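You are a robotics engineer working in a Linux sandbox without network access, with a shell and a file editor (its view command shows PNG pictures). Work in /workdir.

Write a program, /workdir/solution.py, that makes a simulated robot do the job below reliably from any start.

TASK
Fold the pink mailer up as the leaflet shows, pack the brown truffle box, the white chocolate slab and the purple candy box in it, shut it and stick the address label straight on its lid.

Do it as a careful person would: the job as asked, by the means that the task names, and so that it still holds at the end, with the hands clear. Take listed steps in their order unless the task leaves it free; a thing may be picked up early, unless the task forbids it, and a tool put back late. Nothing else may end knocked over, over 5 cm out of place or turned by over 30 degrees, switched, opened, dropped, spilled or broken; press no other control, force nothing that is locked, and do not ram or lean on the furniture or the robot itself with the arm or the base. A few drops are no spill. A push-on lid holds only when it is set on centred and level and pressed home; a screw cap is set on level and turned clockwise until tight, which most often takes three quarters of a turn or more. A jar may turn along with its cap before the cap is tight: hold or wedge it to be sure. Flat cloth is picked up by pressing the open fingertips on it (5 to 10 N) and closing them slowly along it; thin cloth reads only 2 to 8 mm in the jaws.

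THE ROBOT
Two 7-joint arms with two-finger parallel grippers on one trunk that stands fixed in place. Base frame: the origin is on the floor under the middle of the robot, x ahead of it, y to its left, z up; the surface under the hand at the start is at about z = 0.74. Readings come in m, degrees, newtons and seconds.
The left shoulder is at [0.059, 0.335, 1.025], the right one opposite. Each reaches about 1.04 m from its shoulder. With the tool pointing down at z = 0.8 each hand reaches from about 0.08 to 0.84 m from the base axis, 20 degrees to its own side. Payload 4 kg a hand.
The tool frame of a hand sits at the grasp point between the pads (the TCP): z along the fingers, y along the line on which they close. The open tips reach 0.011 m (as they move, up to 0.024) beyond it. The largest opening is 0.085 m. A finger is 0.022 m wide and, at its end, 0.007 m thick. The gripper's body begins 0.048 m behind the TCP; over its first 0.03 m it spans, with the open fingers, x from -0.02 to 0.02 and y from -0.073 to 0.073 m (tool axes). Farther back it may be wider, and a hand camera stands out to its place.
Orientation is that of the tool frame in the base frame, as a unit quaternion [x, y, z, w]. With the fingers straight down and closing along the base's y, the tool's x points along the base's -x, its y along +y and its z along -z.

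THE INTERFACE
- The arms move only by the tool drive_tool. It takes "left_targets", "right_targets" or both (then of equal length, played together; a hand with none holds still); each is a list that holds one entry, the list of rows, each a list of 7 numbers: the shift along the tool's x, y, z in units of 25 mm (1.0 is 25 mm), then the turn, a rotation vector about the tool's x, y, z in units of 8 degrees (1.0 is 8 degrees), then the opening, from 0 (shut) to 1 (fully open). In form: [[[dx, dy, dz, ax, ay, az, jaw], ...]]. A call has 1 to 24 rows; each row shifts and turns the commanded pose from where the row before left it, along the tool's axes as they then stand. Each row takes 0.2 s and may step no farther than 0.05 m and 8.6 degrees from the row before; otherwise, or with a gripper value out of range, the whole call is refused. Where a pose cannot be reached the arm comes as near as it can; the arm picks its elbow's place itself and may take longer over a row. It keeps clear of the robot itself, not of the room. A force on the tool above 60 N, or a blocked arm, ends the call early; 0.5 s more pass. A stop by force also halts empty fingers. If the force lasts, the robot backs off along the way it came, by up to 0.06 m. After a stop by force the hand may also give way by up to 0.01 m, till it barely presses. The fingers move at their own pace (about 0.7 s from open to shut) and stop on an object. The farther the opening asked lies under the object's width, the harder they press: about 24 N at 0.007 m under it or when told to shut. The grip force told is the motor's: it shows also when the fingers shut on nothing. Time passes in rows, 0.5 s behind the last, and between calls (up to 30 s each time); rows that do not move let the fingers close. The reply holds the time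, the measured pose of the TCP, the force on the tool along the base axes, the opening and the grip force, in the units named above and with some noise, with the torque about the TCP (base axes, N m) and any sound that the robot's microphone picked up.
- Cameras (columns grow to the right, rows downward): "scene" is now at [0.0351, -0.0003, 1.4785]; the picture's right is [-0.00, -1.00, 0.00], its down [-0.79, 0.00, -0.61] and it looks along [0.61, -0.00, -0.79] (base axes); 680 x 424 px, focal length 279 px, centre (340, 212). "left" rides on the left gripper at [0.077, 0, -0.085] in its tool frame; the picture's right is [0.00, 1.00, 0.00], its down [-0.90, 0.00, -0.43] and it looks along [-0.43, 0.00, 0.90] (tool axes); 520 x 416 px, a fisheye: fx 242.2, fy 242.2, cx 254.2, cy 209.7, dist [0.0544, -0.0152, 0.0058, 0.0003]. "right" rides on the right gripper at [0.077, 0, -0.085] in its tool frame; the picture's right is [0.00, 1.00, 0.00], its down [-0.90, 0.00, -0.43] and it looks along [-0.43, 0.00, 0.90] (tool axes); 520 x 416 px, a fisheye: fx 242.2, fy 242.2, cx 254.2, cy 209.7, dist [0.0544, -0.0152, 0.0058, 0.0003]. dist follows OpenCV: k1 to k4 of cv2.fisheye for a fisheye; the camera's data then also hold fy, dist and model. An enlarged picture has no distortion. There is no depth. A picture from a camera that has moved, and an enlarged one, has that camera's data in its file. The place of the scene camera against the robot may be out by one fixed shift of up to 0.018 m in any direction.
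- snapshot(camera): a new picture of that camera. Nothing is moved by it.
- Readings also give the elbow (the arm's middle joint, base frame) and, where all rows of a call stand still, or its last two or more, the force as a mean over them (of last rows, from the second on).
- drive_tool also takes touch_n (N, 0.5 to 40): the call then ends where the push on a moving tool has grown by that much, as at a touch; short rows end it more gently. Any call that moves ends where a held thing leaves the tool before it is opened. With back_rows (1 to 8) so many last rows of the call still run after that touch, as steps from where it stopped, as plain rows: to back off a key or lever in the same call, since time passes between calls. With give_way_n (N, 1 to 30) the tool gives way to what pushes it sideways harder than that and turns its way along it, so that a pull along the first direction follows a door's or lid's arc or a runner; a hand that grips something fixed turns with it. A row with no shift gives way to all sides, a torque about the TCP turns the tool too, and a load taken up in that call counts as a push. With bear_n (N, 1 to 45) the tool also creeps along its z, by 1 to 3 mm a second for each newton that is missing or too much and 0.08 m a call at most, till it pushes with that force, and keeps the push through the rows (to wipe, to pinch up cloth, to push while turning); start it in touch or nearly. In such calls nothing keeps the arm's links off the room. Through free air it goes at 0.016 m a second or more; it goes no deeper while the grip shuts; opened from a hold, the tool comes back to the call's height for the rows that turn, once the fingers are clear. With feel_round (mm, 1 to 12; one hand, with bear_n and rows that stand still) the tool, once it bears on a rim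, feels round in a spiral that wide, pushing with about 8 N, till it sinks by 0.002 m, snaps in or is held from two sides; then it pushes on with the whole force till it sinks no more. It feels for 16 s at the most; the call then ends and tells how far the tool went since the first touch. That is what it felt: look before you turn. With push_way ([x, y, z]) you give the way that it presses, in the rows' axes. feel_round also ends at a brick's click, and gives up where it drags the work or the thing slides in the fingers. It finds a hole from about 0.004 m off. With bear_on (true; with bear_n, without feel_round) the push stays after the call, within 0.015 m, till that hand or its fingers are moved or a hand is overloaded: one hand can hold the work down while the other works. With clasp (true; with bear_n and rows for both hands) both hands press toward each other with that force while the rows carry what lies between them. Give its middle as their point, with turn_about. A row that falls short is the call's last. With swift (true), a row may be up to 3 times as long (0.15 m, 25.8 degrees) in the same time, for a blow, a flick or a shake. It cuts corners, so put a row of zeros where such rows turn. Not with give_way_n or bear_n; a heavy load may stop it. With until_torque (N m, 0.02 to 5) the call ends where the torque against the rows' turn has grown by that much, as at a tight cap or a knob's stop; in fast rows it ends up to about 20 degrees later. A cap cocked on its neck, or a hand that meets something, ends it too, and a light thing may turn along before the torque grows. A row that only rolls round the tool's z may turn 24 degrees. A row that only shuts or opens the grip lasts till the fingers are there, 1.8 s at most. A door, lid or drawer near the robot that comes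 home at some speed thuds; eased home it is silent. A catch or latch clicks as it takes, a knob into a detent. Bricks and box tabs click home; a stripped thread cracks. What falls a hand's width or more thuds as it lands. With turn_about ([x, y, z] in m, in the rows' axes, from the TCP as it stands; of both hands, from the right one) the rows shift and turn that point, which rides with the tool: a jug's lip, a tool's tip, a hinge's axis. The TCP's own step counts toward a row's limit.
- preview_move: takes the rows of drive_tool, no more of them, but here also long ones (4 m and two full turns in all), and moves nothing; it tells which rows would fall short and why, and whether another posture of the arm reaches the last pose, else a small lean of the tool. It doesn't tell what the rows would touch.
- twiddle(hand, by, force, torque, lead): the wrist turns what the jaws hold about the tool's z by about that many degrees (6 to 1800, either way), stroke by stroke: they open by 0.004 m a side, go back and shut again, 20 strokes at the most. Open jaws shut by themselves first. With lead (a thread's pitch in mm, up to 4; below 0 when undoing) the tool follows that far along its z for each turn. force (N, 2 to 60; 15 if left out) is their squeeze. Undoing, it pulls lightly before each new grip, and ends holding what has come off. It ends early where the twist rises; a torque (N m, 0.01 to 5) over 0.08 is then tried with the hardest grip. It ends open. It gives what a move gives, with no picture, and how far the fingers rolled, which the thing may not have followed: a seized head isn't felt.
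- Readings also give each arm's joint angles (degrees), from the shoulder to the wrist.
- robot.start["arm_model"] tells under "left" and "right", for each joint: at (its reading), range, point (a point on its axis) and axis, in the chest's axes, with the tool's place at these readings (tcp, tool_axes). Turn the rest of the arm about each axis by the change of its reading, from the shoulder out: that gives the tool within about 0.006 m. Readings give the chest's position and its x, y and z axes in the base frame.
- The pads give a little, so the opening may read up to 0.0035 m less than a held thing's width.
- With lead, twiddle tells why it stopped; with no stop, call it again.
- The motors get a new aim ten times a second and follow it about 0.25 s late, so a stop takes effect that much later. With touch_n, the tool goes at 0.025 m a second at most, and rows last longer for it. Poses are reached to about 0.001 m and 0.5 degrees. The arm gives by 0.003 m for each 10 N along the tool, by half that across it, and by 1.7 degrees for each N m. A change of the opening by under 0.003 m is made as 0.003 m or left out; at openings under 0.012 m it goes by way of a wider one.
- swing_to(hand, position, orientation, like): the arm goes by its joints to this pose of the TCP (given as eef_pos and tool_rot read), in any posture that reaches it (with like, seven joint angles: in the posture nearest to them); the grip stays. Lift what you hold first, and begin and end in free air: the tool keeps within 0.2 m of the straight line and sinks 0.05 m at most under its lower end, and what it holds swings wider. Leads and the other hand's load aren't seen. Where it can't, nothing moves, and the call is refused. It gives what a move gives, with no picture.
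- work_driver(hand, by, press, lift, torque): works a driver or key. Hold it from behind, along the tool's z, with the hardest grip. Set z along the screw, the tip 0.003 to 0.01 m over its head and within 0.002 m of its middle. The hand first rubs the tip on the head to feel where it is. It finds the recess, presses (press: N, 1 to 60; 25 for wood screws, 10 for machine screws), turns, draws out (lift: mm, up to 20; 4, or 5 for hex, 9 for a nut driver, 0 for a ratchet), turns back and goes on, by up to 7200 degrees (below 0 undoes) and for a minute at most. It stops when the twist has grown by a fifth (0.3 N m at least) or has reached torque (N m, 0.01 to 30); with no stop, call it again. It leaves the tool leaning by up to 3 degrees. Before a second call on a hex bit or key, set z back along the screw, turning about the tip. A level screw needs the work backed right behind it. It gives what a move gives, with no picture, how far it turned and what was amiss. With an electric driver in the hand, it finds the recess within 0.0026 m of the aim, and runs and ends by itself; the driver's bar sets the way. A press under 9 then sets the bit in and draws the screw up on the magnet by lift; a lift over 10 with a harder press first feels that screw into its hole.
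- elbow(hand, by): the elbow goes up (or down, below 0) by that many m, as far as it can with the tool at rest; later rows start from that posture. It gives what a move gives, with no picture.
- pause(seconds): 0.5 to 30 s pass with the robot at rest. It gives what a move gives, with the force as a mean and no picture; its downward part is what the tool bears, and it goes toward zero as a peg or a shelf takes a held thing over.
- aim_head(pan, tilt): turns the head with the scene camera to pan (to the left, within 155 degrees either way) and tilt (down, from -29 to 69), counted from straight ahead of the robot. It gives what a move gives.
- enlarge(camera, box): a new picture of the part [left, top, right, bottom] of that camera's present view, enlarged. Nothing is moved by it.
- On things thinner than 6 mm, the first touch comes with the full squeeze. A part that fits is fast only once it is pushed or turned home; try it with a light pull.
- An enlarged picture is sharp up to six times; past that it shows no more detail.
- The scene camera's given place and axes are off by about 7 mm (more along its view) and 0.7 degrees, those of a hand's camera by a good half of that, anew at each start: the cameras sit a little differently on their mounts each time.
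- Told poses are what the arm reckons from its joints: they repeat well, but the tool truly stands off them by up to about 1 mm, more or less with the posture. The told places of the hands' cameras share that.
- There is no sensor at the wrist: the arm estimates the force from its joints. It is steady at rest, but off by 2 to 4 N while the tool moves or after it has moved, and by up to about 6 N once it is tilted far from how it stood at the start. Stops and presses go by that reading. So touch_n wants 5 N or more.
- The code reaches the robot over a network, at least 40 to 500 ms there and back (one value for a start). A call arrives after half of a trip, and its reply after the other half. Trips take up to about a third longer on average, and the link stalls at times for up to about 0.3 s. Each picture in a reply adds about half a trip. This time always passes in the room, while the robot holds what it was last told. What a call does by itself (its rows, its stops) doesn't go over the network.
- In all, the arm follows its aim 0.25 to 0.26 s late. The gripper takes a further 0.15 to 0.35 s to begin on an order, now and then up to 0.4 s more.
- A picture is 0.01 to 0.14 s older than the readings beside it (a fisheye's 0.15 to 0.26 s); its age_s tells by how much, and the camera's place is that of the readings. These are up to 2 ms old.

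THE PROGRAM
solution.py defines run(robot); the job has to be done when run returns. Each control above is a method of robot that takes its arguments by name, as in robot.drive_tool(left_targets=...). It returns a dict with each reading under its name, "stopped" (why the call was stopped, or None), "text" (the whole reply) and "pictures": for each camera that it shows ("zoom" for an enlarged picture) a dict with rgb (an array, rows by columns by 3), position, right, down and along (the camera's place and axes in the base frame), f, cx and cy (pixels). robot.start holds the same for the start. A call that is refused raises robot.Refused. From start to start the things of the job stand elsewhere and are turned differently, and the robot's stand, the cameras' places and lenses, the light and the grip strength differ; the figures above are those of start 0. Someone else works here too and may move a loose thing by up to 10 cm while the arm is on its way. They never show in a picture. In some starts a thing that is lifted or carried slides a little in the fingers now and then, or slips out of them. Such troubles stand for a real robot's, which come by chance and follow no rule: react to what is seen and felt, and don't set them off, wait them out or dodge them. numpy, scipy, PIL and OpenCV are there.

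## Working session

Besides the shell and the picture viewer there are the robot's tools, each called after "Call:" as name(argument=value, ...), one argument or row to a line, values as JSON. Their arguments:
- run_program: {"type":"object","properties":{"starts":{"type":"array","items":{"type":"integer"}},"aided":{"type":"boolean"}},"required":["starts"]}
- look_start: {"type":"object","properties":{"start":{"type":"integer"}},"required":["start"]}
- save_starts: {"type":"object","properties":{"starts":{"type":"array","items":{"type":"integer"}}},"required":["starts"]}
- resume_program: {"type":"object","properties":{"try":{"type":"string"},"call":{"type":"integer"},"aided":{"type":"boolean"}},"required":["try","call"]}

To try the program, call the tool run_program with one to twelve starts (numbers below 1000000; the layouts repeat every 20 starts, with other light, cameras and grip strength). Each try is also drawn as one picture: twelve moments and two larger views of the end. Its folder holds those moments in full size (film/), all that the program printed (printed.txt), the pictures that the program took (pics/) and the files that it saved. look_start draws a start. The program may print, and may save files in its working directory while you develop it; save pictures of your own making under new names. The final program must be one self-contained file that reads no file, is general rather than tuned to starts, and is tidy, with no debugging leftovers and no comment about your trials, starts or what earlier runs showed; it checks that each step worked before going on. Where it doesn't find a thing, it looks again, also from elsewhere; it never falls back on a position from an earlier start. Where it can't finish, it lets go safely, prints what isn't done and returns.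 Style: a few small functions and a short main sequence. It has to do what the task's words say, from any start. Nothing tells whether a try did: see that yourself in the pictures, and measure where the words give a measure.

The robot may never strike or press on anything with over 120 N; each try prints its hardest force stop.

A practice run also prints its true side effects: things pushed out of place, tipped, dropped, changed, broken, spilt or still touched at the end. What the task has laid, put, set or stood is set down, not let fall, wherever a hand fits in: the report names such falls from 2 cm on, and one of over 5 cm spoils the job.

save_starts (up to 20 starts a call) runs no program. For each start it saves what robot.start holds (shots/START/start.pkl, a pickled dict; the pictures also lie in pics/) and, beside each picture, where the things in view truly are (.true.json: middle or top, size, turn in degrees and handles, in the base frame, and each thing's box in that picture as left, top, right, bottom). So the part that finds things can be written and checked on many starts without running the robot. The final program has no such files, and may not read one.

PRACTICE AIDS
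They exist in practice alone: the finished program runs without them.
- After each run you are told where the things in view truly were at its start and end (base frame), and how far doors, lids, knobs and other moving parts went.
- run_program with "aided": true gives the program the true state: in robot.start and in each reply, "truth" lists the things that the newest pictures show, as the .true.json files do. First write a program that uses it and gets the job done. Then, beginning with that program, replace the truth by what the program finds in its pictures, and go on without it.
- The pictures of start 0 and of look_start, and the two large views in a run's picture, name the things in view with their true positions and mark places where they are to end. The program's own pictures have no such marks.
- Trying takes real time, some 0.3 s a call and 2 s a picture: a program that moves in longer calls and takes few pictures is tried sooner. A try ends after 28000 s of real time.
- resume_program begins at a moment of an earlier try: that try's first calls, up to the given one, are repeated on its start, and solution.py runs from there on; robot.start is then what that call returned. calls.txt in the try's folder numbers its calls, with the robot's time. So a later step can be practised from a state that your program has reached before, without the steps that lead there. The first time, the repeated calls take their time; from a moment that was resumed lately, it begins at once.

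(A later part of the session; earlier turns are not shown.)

Call:
run_program(
  starts=[9,49],
  aided=true,
)

```text
start 9: the program ran to its end; ended at 228 s after 101 calls; force stops 0; side effects: none; picture: runs/033_start9/film.png
truly, at the start (base frame, m): pink mailer middle [0.549, -0.051, 0.749], turned 0.0 degrees; brown truffle box middle [0.639, 0.343, 0.757], turned 98.0 degrees; pink mailer inside top [0.549, -0.047, 0.751], turned 0.0 degrees; white chocolate slab middle [0.476, 0.308, 0.756], turned -105.0 degrees; purple candy box middle [0.374, 0.26, 0.757], turned 17.0 degrees; address label middle [0.513, -0.34, 0.824], turned -90.0 degrees; pink mailer front wall middle [0.55, -0.139, 0.749], turned to 0.0 degrees (shut 90.0, open 0.0); pink mailer left front ear middle [0.435, -0.138, 0.749], turned to -0.0 degrees (shut 90.0, open 0.0); parcel board middle [0.56, -0.02, 0.744], turned -90.0 degrees; pink mailer left outer wall middle [0.424, -0.052, 0.749], turned to -0.0 degrees (shut 90.0, open 0.0); pink mailer right front ear middle [0.665, -0.137, 0.749], turned to -0.0 degrees (shut 90.0, open 0.0); pink mailer left wall top middle [0.389, -0.052, 0.749], turned to -0.0 degrees (shut 90.0, open 0.0); pink mailer right outer wall middle [0.674, -0.05, 0.749], turned to 0.0 degrees (shut 90.0, open 0.0); pink mailer back wall middle [0.548, 0.037, 0.749], turned to -0.0 degrees (shut 90.0, open 0.0); label feeder middle [0.571, -0.34, 0.785], turned -90.0 degrees; pink mailer left back ear middle [0.433, 0.035, 0.749], turned to 0.0 degrees (shut 90.0, open 0.0)
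truly, at the end (base frame, m): pink mailer middle [0.45, 0.059, 0.75], turned -95.0 degrees; brown truffle box middle [0.64, 0.343, 0.757], turned 98.0 degrees; pink mailer inside top [0.454, 0.058, 0.751], turned -95.0 degrees; white chocolate slab middle [0.477, 0.308, 0.756], turned -105.0 degrees; purple candy box middle [0.375, 0.26, 0.757], turned 17.0 degrees; address label middle [0.513, -0.34, 0.823], turned -90.0 degrees; label feeder middle [0.571, -0.34, 0.785], turned -90.0 degrees; pink mailer left wall top middle [0.459, 0.148, 0.813], turned to 78.9 degrees (shut 90.0, open 0.0); pink mailer left outer wall middle [0.459, 0.152, 0.781], turned to 89.6 degrees (shut 90.0, open 0.0); pink mailer left inner wall middle [0.458, 0.145, 0.783], turned to 100.3 degrees (shut 90.0, open 0.0); pink mailer left back ear middle [0.547, 0.165, 0.75], turned to 0.7 degrees (shut 90.0, open 0.0); red checked napkin middle [0.743, 0.513, 0.76], its own corners [[0.638, 0.536, 0.741], [0.693, 0.462, 0.741], [0.704, 0.433, 0.741], [0.855, 0.583, 0.741]], 26% lying open; pink t-shirt middle [0.716, -0.579, 0.772], its own corners (two of the hem, then the upper outer ends) [[0.72, -0.658, 0.741], [0.712, -0.586, 0.741], [0.814, -0.53, 0.741], [0.639, -0.634, 0.741]], the middle of its top edge [0.738, -0.495, 0.745], 20% lying open; pink mailer left lid wing middle [0.634, 0.147, 0.75], turned to 0.8 degrees (shut 90.0, open 0.0); pink mailer right wall top middle [0.438, -0.073, 0.802], turned to 50.0 degrees (shut 90.0, open 0.0); pink mailer right inner wall middle [0.441, -0.042, 0.813], turned to 64.2 degrees (shut 90.0, open 0.0)
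truly, parts that move: pink mailer front wall turns from 90 (shut) to 0 (open) degrees: 0 at the start, 0 to 152.6 on the way, 89.4 at the end; pink mailer left front ear turns from 90 (shut) to 0 (open) degrees: -0 at the start, -39.5 to 158.2 on the way, 89.5 at the end; pink mailer left outer wall turns from 90 (shut) to 0 (open) degrees: -0 at the start, -0.3 to 90.4 on the way, 89.6 at the end; pink mailer right front ear turns from 90 (shut) to 0 (open) degrees: -0 at the start, -39.5 to 155.1 on the way, 87.2 at the end; pink mailer left wall top turns from 90 (shut) to 0 (open) degrees: -0 at the start, -0 to 99.7 on the way, 78.9 at the end; pink mailer right outer wall turns from 90 (shut) to 0 (open) degrees: 0 at the start, -0.1 to 90.9 on the way, 51.5 at the end; pink mailer back wall turns from 90 (shut) to 0 (open) degrees: -0 at the start, -0.2 to 0.1 on the way, -0 at the end; pink mailer left back ear turns from 90 (shut) to 0 (open) degrees: 0 at the start, 0 to 0.7 on the way, 0.7 at the end
W=38 ROW=-0 RWT=9
pinch t189 l [-56.2, 37.7, 39.4] F [0, 0, 11] w 2.9 r [-21.1, -181.3, 28.2] F [0, 7, -1] w 3.2
 SEE pinch [0.45, 0.06, 0.75] -95.0 0 FW=90 LFE=90 LIW=101 LOW=90 LWT=79 RBE=0 RFE=87 RIW=34 ROW=3 RWT=10
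up t194 l [-56.2, 35.7, 39.4] F [1, -4, 13] w 2.9 r [-20.2, -81.8, 99.9] F [2, -1, 1] w 2.9
 SEE up [0.451, 0.058, 0.75] -95.0 0 BW=-0 FW=90 LFE=90 LIW=100 LOW=90 LWT=79 RFE=90 RIW=17 ROW=90 RWT=3
rest t198 r [-20.9, -193.0, 143.1] F [-1, 1, -1] w 0.0
 SEE rest [0.451, 0.058, 0.75] -95.0 0 BW=-0 FW=90 LFE=90 LIW=100 LOW=90 LWT=79 RFE=87 RIW=17 ROW=44 RWT=1
outer t202 r [-19.4, -101.3, 50.5] F [-2, -6, 1] w 0.0
 SEE outer [0.451, 0.059, 0.75] -95.0 0 FW=90 LFE=90 LIW=100 LOW=90 LWT=79 RBE=0 RFE=91 RIW=16 ROW=90 RWT=1
over t205 r [-19.9, -49.3, 68.4] F [-1, 0, 1] w 0.0
 SEE over [0.451, 0.059, 0.75] -95.0 0 BW=-0 FW=90 LFE=90 LIW=100 LOW=90 LWT=79 RFE=90 RIW=39 ROW=90 RWT=53
NOTE stopped in row 5 (right hand): the held thing left the tool; the commanded pose is now the measured one []
down t211 r [-19.4, -82.1, 49.2] F [-5, -19, 24] w 50.4
 SEE down [0.451, 0.061, 0.749] -95.0 0 FW=89 LFE=90 LIW=100 LOW=90 LWT=79 RBE=0 RFE=106 RIW=48 ROW=91 RWT=76
down t212 r [-16.8, -85.2, 34.7] F [-4, -22, 26] w 49.3
 SEE down [0.453, 0.066, 0.749] -94.0 0 FW=89 LFE=90 LIW=100 LOW=90 LWT=79 RBE=0 RFE=94 RIW=64 ROW=91 RWT=96
down t214 r [-16.4, -84.8, 31.7] F [-4, -11, 30] w 50.9
 SEE down [0.453, 0.067, 0.749] -94.0 0 FW=89 LFE=90 LIW=100 LOW=90 LWT=79 RBE=0 RFE=94 RIW=64 ROW=91 RWT=96
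squeeze t215 r [-16.3, -84.8, 31.4] F [-2, -4, 25] w 50.9
 SEE squeeze [0.453, 0.066, 0.749] -94.0 0 FW=90 LFE=90 LIW=100 LOW=90 LWT=79 RBE=0 RFE=94 RIW=64 ROW=90 RWT=96
allow a turn about the tool's z of: [190.0, -210.0]
chest position: [-0.0005, 0.0003, 1.0248]
chest axes: [[1.0, 0.0, 0.0004], [0.0, 1.0, -0.0002], [-0.0004, 0.0002, 1.0]]
head pan, tilt: [-2.3, 58.0]
NOTE right hand out of reach, approached as far as the arm can: row 1 (row 1: the arm can't take that pose from this posture; short by 0.0 m and 4.0 degrees) [[58.0, 40.0, 32.0, 104.0, 144.0, -43.0, -11.0]]
NOTE stopped in row 2 (right hand): the held thing left the tool; the commanded pose is now the measured one []
 SEE done [0.451, 0.058, 0.75] -95.0 1 BW=-0 FW=89 LFE=90 LIW=100 LOW=90 LWT=79 RFE=87 RIW=64 ROW=52 RWT=50
 SEE done [0.451, 0.058, 0.75] -95.0 1 BW=-0 FW=89 LFE=90 LIW=100 LOW=90 LWT=79 RFE=87 RIW=64 ROW=52 RWT=50
 SEE box [0.45, 0.059, 0.75] -95.0 0 LBE=1 LFE=90 LIW=100 LLW=1 LOW=90 LWT=79 RWT=50

start 49: the program ran to its end; ended at 165 s after 65 calls; force stops 0; side effects: gift mailer front is still touched; picture: runs/033_start49/film.png
truly, at the start (base frame, m): pink mailer middle [0.549, -0.051, 0.749], turned 0.0 degrees; brown truffle box middle [0.639, 0.343, 0.757], turned 98.0 degrees; pink mailer inside top [0.549, -0.047, 0.751], turned 0.0 degrees; white chocolate slab middle [0.476, 0.308, 0.756], turned -105.0 degrees; purple candy box middle [0.374, 0.26, 0.757], turned 17.0 degrees; address label middle [0.513, -0.34, 0.824], turned -90.0 degrees; pink mailer tuck flap middle [0.547, 0.206, 0.749], turned to 0.0 degrees (shut 90.0, open 0.0); pink mailer front wall middle [0.55, -0.138, 0.749], turned to 0.0 degrees (shut 90.0, open 0.0); pink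 mailer lid middle [0.548, 0.124, 0.749], turned to 0.0 degrees (shut 90.0, open 0.0); pink mailer left lid wing middle [0.443, 0.123, 0.749], turned to 0.0 degrees (shut 90.0, open 0.0); pink mailer left front ear middle [0.435, -0.138, 0.749], turned to -0.0 degrees (shut 90.0, open 0.0); label feeder middle [0.571, -0.34, 0.785], turned -90.0 degrees; pink mailer left outer wall middle [0.424, -0.052, 0.749], turned to -0.0 degrees (shut 90.0, open 0.0); pink mailer right front ear middle [0.665, -0.137, 0.749], turned to -0.0 degrees (shut 90.0, open 0.0); parcel board middle [0.56, -0.02, 0.744], turned -90.0 degrees; pink mailer right lid wing middle [0.653, 0.125, 0.749], turned to 0.0 degrees (shut 90.0, open 0.0)
truly, at the end (base frame, m): pink mailer middle [0.44, -0.053, 0.75], turned -85.0 degrees; brown truffle box middle [0.639, 0.343, 0.757], turned 98.0 degrees; pink mailer inside top [0.444, -0.052, 0.751], turned -85.0 degrees; white chocolate slab middle [0.476, 0.308, 0.756], turned -105.0 degrees; purple candy box middle [0.374, 0.26, 0.757], turned 17.0 degrees; address label middle [0.514, -0.34, 0.824], turned -90.0 degrees; pink mailer front wall middle [0.384, -0.057, 0.781], turned to 89.7 degrees (shut 90.0, open 0.0); pink mailer left inner wall middle [0.432, 0.052, 0.823], turned to 34.3 degrees (shut 90.0, open 0.0); pink mailer right front ear middle [0.385, -0.171, 0.78], turned to -19.8 degrees (shut 90.0, open 0.0); pink mailer left wall top middle [0.429, 0.078, 0.802], turned to 58.5 degrees (shut 90.0, open 0.0); pink mailer left front ear middle [0.401, 0.036, 0.78], turned to 87.3 degrees (shut 90.0, open 0.0); pink mailer right outer wall middle [0.451, -0.177, 0.75], turned to 0.3 degrees (shut 90.0, open 0.0); pink mailer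 left outer wall middle [0.431, 0.06, 0.774], turned to 51.6 degrees (shut 90.0, open 0.0); pink mailer right wall top middle [0.454, -0.212, 0.75], turned to -0.0 degrees (shut 90.0, open 0.0); pink mailer back wall middle [0.528, -0.045, 0.75], turned to -0.0 degrees (shut 90.0, open 0.0); pink mailer right inner wall middle [0.457, -0.246, 0.75], turned to -0.0 degrees (shut 90.0, open 0.0)
truly, parts that move: pink mailer tuck flap turns from 90 (shut) to 0 (open) degrees: 0 at the start, 0 to 0 on the way, 0 at the end; pink mailer front wall turns from 90 (shut) to 0 (open) degrees: 0 at the start, 0 to 153.1 on the way, 89.7 at the end; pink mailer lid turns from 90 (shut) to 0 (open) degrees: 0 at the start, 0 to 0.2 on the way, 0.1 at the end; pink mailer left lid wing turns from 90 (shut) to 0 (open) degrees: 0 at the start, 0 to 0.9 on the way, 0.9 at the end; pink mailer left front ear turns from 90 (shut) to 0 (open) degrees: -0 at the start, -41.6 to 156.9 on the way, 87.3 at the end; pink mailer left outer wall turns from 90 (shut) to 0 (open) degrees: -0 at the start, -0.3 to 90.9 on the way, 51.6 at the end; pink mailer right front ear turns from 90 (shut) to 0 (open) degrees: -0 at the start, -41.6 to -0 on the way, -19.8 at the end; pink mailer right lid wing turns from 90 (shut) to 0 (open) degrees: 0 at the start, 0 to 0.1 on the way, 0 at the end
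l [-0.7, 170.2, 41.0] F [1, 0, -1] w 0.0
 SEE ears [0.439, -0.052, 0.75] -85.0 0 BW=-0 FW=90 LBE=1 LFE=87 LIW=0 LOW=0 LWT=1 RFE=-20 ROW=0 RWT=0
 SEE ears [0.439, -0.052, 0.75] -85.0 0 BW=-0 FW=90 LBE=1 LFE=87 LIW=0 LOW=0 LWT=1 RFE=-20 ROW=0 RWT=0
lifted True
lift t116 l [-20.2, 179.4, 45.4] F [-1, 13, 9] w 53.6 r [-55.9, -36.5, 39.2] F [-1, -3, 15] w 2.9
 SEE lift [0.439, -0.053, 0.75] -85.0 0 BW=-0 FW=90 LBE=1 LFE=87 LIW=38 LOW=-0 LWT=9 RFE=-20 ROW=0 RWT=0
pinch t120 l [-20.4, 181.9, 27.3] F [1, -6, -2] w 3.2 r [-55.8, -36.2, 39.0] F [-1, -2, 15] w 2.9
 SEE pinch [0.439, -0.052, 0.75] -85.0 0 BW=-0 FW=90 LBE=1 LFE=87 LIW=34 LOW=4 LWT=9 RFE=-20 ROW=0 RWT=0
up t125 l [-20.3, 82.3, 98.8] F [0, 3, -3] w 2.9 r [-55.6, -35.8, 38.8] F [-1, 0, 15] w 2.9
 SEE up [0.44, -0.052, 0.75] -85.0 0 BW=-0 FW=90 LBE=1 LFE=90 LIW=17 LOW=90 LWT=3 RFE=-20 ROW=0 RWT=0
rest t129 l [-19.9, 193.2, 142.6] F [0, 0, 0] w 0.0
 SEE rest [0.44, -0.052, 0.75] -85.0 0 BW=-0 FW=90 LFE=87 LIW=16 LOW=44 LWT=1 RFE=-20 RIW=-0 ROW=0 RWT=0
outer t134 l [-20.1, 101.9, 49.5] F [1, 6, -3] w 0.0
 SEE outer [0.44, -0.052, 0.75] -85.0 0 BW=-0 FW=90 LBE=1 LFE=91 LIW=16 LOW=90 LWT=1 RFE=-20 ROW=0 RWT=0
over t136 l [-20.4, 49.6, 67.2] F [-1, 0, 3] w 0.0
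 SEE over [0.44, -0.053, 0.749] -85.0 0 BW=-0 FW=90 LBE=1 LFE=90 LIW=38 LOW=90 LWT=56 RFE=-20 ROW=0 RWT=0
down t141 l [-20.4, 81.4, 51.0] F [-5, 11, 17] w 51.6
 SEE down [0.44, -0.053, 0.749] -85.0 0 BW=-0 FW=90 LBE=1 LFE=108 LIW=32 LOW=91 LWT=84 RFE=-20 ROW=0 RWT=0
down t143 l [-20.5, 85.9, 29.9] F [-3, 12, 8] w 63.2
 SEE down [0.44, -0.053, 0.749] -85.0 0 BW=-0 FW=90 LBE=1 LFE=96 LIW=43 LOW=91 LWT=98 RFE=-20 ROW=0 RWT=0
down t144 l [-20.4, 88.6, 24.0] F [-2, 5, 6] w 60.8
 SEE down [0.44, -0.053, 0.749] -85.0 0 BW=-0 FW=90 LBE=1 LFE=94 LIW=54 LOW=90 LWT=99 RFE=-20 ROW=0 RWT=0
squeeze t155 l [-20.6, 90.4, 23.4] F [-1, 2, 5] w 56.4
 SEE squeeze [0.44, -0.053, 0.749] -85.0 0 BW=-0 FW=90 LBE=1 LFE=93 LIW=60 LOW=90 LWT=99 RFE=-20 ROW=0 RWT=-0

left joints allow a turn about the tool's z of: [100.0, -360.0]
chest position: [-0.0, -0.0, 1.0248]
chest axes: [[1.0, 0.0, 0.0002], [0.0, 1.0, 0.0], [-0.0002, 0.0, 1.0]]
head pan, tilt: [0.6, 56.7]
NOTE stopped in row 3 (left hand): the held thing left the tool; the commanded pose is now the measured one []
 SEE done [0.44, -0.053, 0.749] -85.0 0 BW=0 FW=90 LFE=87 LIW=34 LOW=52 LWT=58 RFE=-20 RIW=-0 ROW=0 RWT=-0
 SEE done [0.44, -0.053, 0.75] -85.0 0 BW=-0 FW=90 LFE=87 LIW=34 LOW=52 LWT=58 RFE=-20 RIW=-0 ROW=0 RWT=-0
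```

```bash
cd /workdir; ls; ls dev src runs
```

```text
dev
mk.sh
pics
runs
shots
solution.py
src
start0
dev:
aim.py
base.py
dbg.py
e.py
e1.py
e2.py
e3.py
e4.py
e_sides.py
e_walls.py
f_walls.py
fake.py
geo.py
kin.py
layouts.py
sheet.py
times.sh
vis.py

runs:
002_start4
003_start4
004_start4
005_start4
006_start4
007_start4
008_start4
009_start4
010_start4
011_start4
012_start4
013_start4
014_start4
015_start4
016_start4
017_start4
018_start4
019_start4
020_start9
021_start0
021_start2
021_start29
021_start9
022_start9
023_start2
023_start49
023_start9
024_start9
025_start9
026_start9
027_start9
028_start9
029_start9
030_start49
030_start9
031_start9
032_start9
033_start49
033_start9

src:
a_motion.py
b_fold.py
```

```bash
cd /workdir; cat src/a_motion.py src/b_fold.py dev/dbg.py
```

```text
import re

import cv2
import numpy as np
from scipy.spatial.transform import Rotation

HANDS = ("left", "right")
DOWN = np.diag([-1.0, 1.0, -1.0])
TIP = 0.024                                   # shut fingertips beyond the TCP
OPEN = 0.085
LOWEST_ROLL = {"left": -40.0, "right": -320.0}  # each wrist rolls through one turn from here


class Failed(Exception):
    """A step did not work and cannot be mended."""


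def vec(*a):
    return np.array(a, float)


def unit(deg):
    return vec(np.cos(np.radians(deg)), np.sin(np.radians(deg)), 0)


def turn(axis, deg):
    return Rotation.from_rotvec(np.radians(deg) * np.asarray(axis, float)).as_matrix()


def rz(deg):
    return turn((0, 0, 1), deg)


def wrap(deg, period=360):
    return (deg + period / 2) % period - period / 2


def other(hand):
    return HANDS[hand == "left"]


def attitude(roll, lean=0.0, toward=0.0):
    """Tool pointing down, rolled about the vertical, its wrist then leant toward an azimuth."""
    return turn(unit(toward + 90), lean) @ rz(roll) @ DOWN


def split_attitude(hand, R):
    """The lean (rotation vector) and the roll of an attitude, in degrees."""
    axis = np.cross((0, 0, 1), -R[:, 2])
    lean = axis / (np.linalg.norm(axis) + 1e-12) * np.degrees(np.arccos(np.clip(-R[2, 2], -1, 1)))
    flat = turn(lean, -1) @ R @ DOWN
    low = LOWEST_ROLL[hand]
    return lean, (np.degrees(np.arctan2(flat[1, 0], flat[0, 0])) - low) % 360 + low


def finger_reach(width):
    """How far the fingertips reach beyond the TCP at an opening."""
    return float(np.interp(width, [0, .02, .034, .05, .065, .075, .085],
                           [.024, .0238, .023, .0208, .0176, .0147, .011]))


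class Frame:
    """A level frame on the board; it turns poses given in it into base-frame poses."""

    def __init__(self, origin, yaw):
        self.origin, self.yaw, self.R = np.array(origin, float), yaw, rz(yaw)

    def point(self, *p):
        return self.origin + self.R @ vec(*p)

    def local(self, p):
        return (np.asarray(p) - self.origin) @ self.R

    def pose(self, p, R, width=None, spot=(0, 0, TIP)):
        """The pose that puts a spot of the tool (its shut tip, by default) at p."""
        R = self.R @ R
        return self.point(*p) + R @ (vec(0, 0, TIP) - spot), R, width


class Arms:
    """Moves the hands through poses (tip point, attitude, opening) and keeps the readings."""

    def __init__(self, robot):
        self.robot, self.read, self.aim = robot, {}, {}
        self.note(robot.pause(seconds=0.5))
        for hand in HANDS:
            self.aim[hand] = (self.tip(hand), self.rot(hand), min(OPEN, self.width(hand)))

    def note(self, reply):
        self.read.update(reply)
        return reply

    def rot(self, hand):
        return Rotation.from_quat(self.read[hand + "_tool_rot"]).as_matrix()

    def tip(self, hand):
        return self.read[hand + "_eef_pos"] + TIP * self.rot(hand)[:, 2]

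    def width(self, hand):
        return self.read[hand + "_gripper_width"]

    def force(self, hand):
        return vec(*self.read[hand + "_contact_force"])

    def steps(self, hand, way, step, swing):
        out, (p, R, width) = [], self.aim[hand]
        for goal in way:
            p1, R1, width = (new if new is not None else old for new, old in zip(goal, (p, R, width)))
            (lean, roll), (lean1, roll1) = split_attitude(hand, R), split_attitude(hand, R1)
            angle = np.hypot(np.linalg.norm(lean1 - lean), roll1 - roll)
            n = int(np.ceil(max(np.linalg.norm(p1 - p) / step, angle / swing, 1) - 1e-6))
            for t in np.arange(1, n + 1) / n:
                out.append((p + t * (p1 - p),
                            turn(lean + t * (lean1 - lean), 1) @ rz(roll + t * (roll1 - roll)) @ DOWN, width))
            p, R = p1, R1
        return out

    def rows(self, hand, steps):
        out = []
        for p1, R1, width in steps:
            p, R, _ = self.aim[hand]
            shift = R.T @ (p1 - TIP * R1[:, 2] - p + TIP * R[:, 2]) / 0.025
            spin = Rotation.from_matrix(R.T @ R1).as_rotvec(degrees=True) / 8
            out.append([float(x) for x in (*shift, *spin, width / OPEN)])
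            self.aim[hand] = (p1, R1, width)
        return out

    def move(self, ways, step=0.04, carrying=False, **options):
        """Plays a list of poses for each hand named; tells whether they all ran to their end."""
        swing = 20 if options.get("swift") else 7.5
        plans = {hand: self.steps(hand, way, step, swing) for hand, way in ways.items()}
        count = max(map(len, plans.values()))
        plans = {hand: plan + plan[-1:] * (count - len(plan)) for hand, plan in plans.items()}
        for first in range(0, count, 24):
            targets = {hand + "_targets": [self.rows(hand, plan[first:first + 24])] for hand, plan in plans.items()}
            reply = self.note(self.robot.drive_tool(**targets, **options))
            halted = [h for h in HANDS if reply["stopped"] or h + " hand out of reach" in reply["text"]]
            for hand in halted:
                self.aim[hand] = (self.tip(hand), self.rot(hand), self.aim[hand][2])
            if "left the tool" in (reply["stopped"] or "") and not carrying:
                row = first + int(re.search(r"row (\d+)", reply["stopped"]).group(1)) - 1
                return self.move({hand: plan[row:] for hand, plan in plans.items()}, step, **options)
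            if halted:
                return False
        return True

    def go(self, hand, *way, **options):
        return self.move({hand: way}, **options)

    def grip(self, hand, width):
        self.go(hand, (None, None, width))
        return self.width(hand)

    def shifted(self, hand, by, width=None):
        return self.aim[hand][0] + by, None, width

    def backed(self, hand, by, width=None):
        """The present pose, drawn back along the fingers."""
        return self.shifted(hand, -by * self.aim[hand][1][:, 2], width)


# The mailer's frame: origin under the middle of its floor, x toward the lid, y to the left.
CARD = 0.003
HALF_X, HALF_Y = 0.0565, 0.093        # hinges round the floor
WALL, BACK, LID, FLAP = 0.0625, 0.0635, 0.109, 0.056
OUTER, RIM, INNER = 0.063, 0.007, 0.061
EAR_Y, WING_Y = 0.090, 0.082
SIDE = {"left": 1, "right": -1}
SCOOP = 0.05                          # opening while one finger works on an edge


class Hinge(Frame):
    """A level crease: x runs out along the flat panel; lean is outward, roll is +-90 (jaws across it)."""

    def __init__(self, box, x, y, outward, roll):
        super().__init__(box.point(x, y, CARD / 2), box.yaw + outward)
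        self.roll = roll

    def at(self, xz, lean, width, spot=(0, 0, TIP)):
        return self.pose((xz[0], 0, xz[1]), attitude(self.roll, lean), width, spot)

    def pad(self, xz, lean, depth=0.0):
        """The outer finger's pad at xz, that far up from its tip."""
        return self.at(xz, lean, SCOOP, (0, -np.sign(self.roll) * SCOOP / 2, finger_reach(SCOOP) - depth))

    def pinch(self, angle, radius=0.03, width=0.0, base=(0, 0)):
        return self.at(base + polar(radius, angle), 90 - angle, width)


def polar(radius, deg):
    return radius * unit(deg)[:2]


def fly(arms, ways):
    """Quick moves through free air."""
    return arms.move({hand: [*way, way[-1]] for hand, way in ways.items()}, step=0.1, swift=True)


def raised(pose, by):
    return (pose[0] + (0, 0, by), *pose[1:])


def parked(hand):
    side = SIDE[hand]
    return vec(0.52, 0.40 * side, 0.97), attitude(135 * side), None


def pressing(pose):
    """The rows that bring a shut fingertip down on the card and load it."""
    return [raised(pose, z) for z in (0.012, 0.002, -0.008)]


def lift_edge(arms, hand, hinge, length, angle, push, hold):
    """Pushes on a flat panel's edge and takes it up by friction, which leaves it bent up."""
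    floor = -CARD / 2 - 0.001
    start = hinge.pad((length + 0.007, floor), 8)
    arms.move({hand: [raised(start, z) for z in (0.009, 0.003, 0)], **({other(hand): pressing(hold)} if hold else {})})
    reach = length - push
    arms.go(hand, hinge.pad((reach, floor), 8), step=0.006)
    arc = [t for t in (5, 10, 16, 23, 31, 40) if t < angle - 4] + [angle]
    arms.go(hand, *[hinge.pad(polar(reach, t) * (1, 1.05) - (0, CARD / 2), 8) for t in arc])
    return arms.force(hand) @ hinge.R @ (1, 0, 0.5) > 5

# ---------------- development helpers (truth) ----------------
ZB=0.748; RESUME=None
def _proj(c,P):
    d=np.asarray(P,float)-c['position']; z=d@c['along']
    return np.stack([c['cx']+c['f']*(d@c['right'])/z,c['cy']+c['f']*(d@c['down'])/z],-1)
class Dev(Arms):
    def __init__(s,robot):
        s.T={}; s.calls=0; s.fake=type(robot).__name__=='Fake'; s.joints=[]; super().__init__(robot)
        if RESUME and not s.fake:
            for h,(p,q,w) in RESUME.items(): s.aim[h]=(vec(*p),Rotation.from_quat(q).as_matrix(),w)
        r=robot.snapshot(camera='scene'); s.tr(r); s.cam=r['pictures']['scene']; s.setM()
    def note(s,r):
        super().note(r)
        s.joints.append((r['clock'],r['left_joint angles'],r['right_joint angles']))
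        if not s.fake: open('aims.txt','a').write(repr((round(r['clock'],1),{h:(p.round(5).tolist(),Rotation.from_matrix(R).as_quat().round(6).tolist(),float(w)) for h,(p,R,w) in s.aim.items()}))+'\n')
        if not s.fake: open('joints.txt','a').write('%.1f %s %s\n'%(r['clock'],np.round(r['left_joint angles']).astype(int).tolist(),np.round(r['right_joint angles']).astype(int).tolist()))
        notes=[l for l in r['text'].split('\n') if l and not l.startswith(('stops so far','clock','left_','right_','chest','head','left joints','right joints'))]
        if 'click' in r['text'] or 'sound' in r['text']: print('SOUND',[l for l in r['text'].split('\n') if 'click' in l or 'sound' in l])
        if notes: print('NOTE',' | '.join(notes)[:300], [np.round(s.read[h+'_joint angles']).tolist() for h in HANDS if h+' hand out' in r['text']])
        return r
    def tr(s,r):
        s.now={t['name']:t for t in r.get('truth',[])}; s.T.update(s.now)
    def setM(s,expect=None):
        if s.fake and hasattr(s,'box'):
            s.box=expect or s.box; return s.box
        m=s.T['pink mailer']; yaw=m['yaw']+90
        s.box=Frame((*m['centre'][:2],ZB),yaw); return s.box
    def see(s,tag='',at=(0.03,0,0.05),r=0.2):
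        P=s.box.point(*at); u=_proj(s.cam,P); k=r*s.cam['f']/((P-s.cam['position'])@s.cam['along'])
        s.tr(s.robot.enlarge(camera='scene',box=[int(u[0]-k),int(u[1]-k*.7),int(u[0]+k),int(u[1]+k*.7)])); s.rep(tag)
    def snap(s,cam,tag=''):
        s.tr(s.robot.snapshot(camera=cam)); s.rep(tag)
    def rep(s,tag):
        m=s.now.get('pink mailer',{})
        print(' SEE',tag,m.get('centre'),m.get('yaw'),m.get('tilt'),' '.join(''.join(w[0] for w in n.split()[2:]).upper()+'=%.0f'%t['now'] for n,t in sorted(s.now.items()) if 'now' in t))
    def f(s,tag='',hands=HANDS):
        o=[tag,'t%.0f'%s.read['clock']]
        for h in hands:
            o+=[h[0],np.round(s.box.local(s.tip(h))*1000,1).tolist(),'F',np.round(s.force(h)@s.box.R).astype(int).tolist(),'w',round(s.width(h)*1000,1)]
        print(*o)
def _log(s,tag,hands=HANDS):
    s.f(tag,hands); s.tr(s.read); s.rep(tag)
Dev.log=_log

def _expect(s,skip='',**ang):
    s.ang={**getattr(s,'ang',{}),**ang}
    if s.fake: s.robot.expect(s.box,s.ang,skip.split())
Dev.expect=_expect
```

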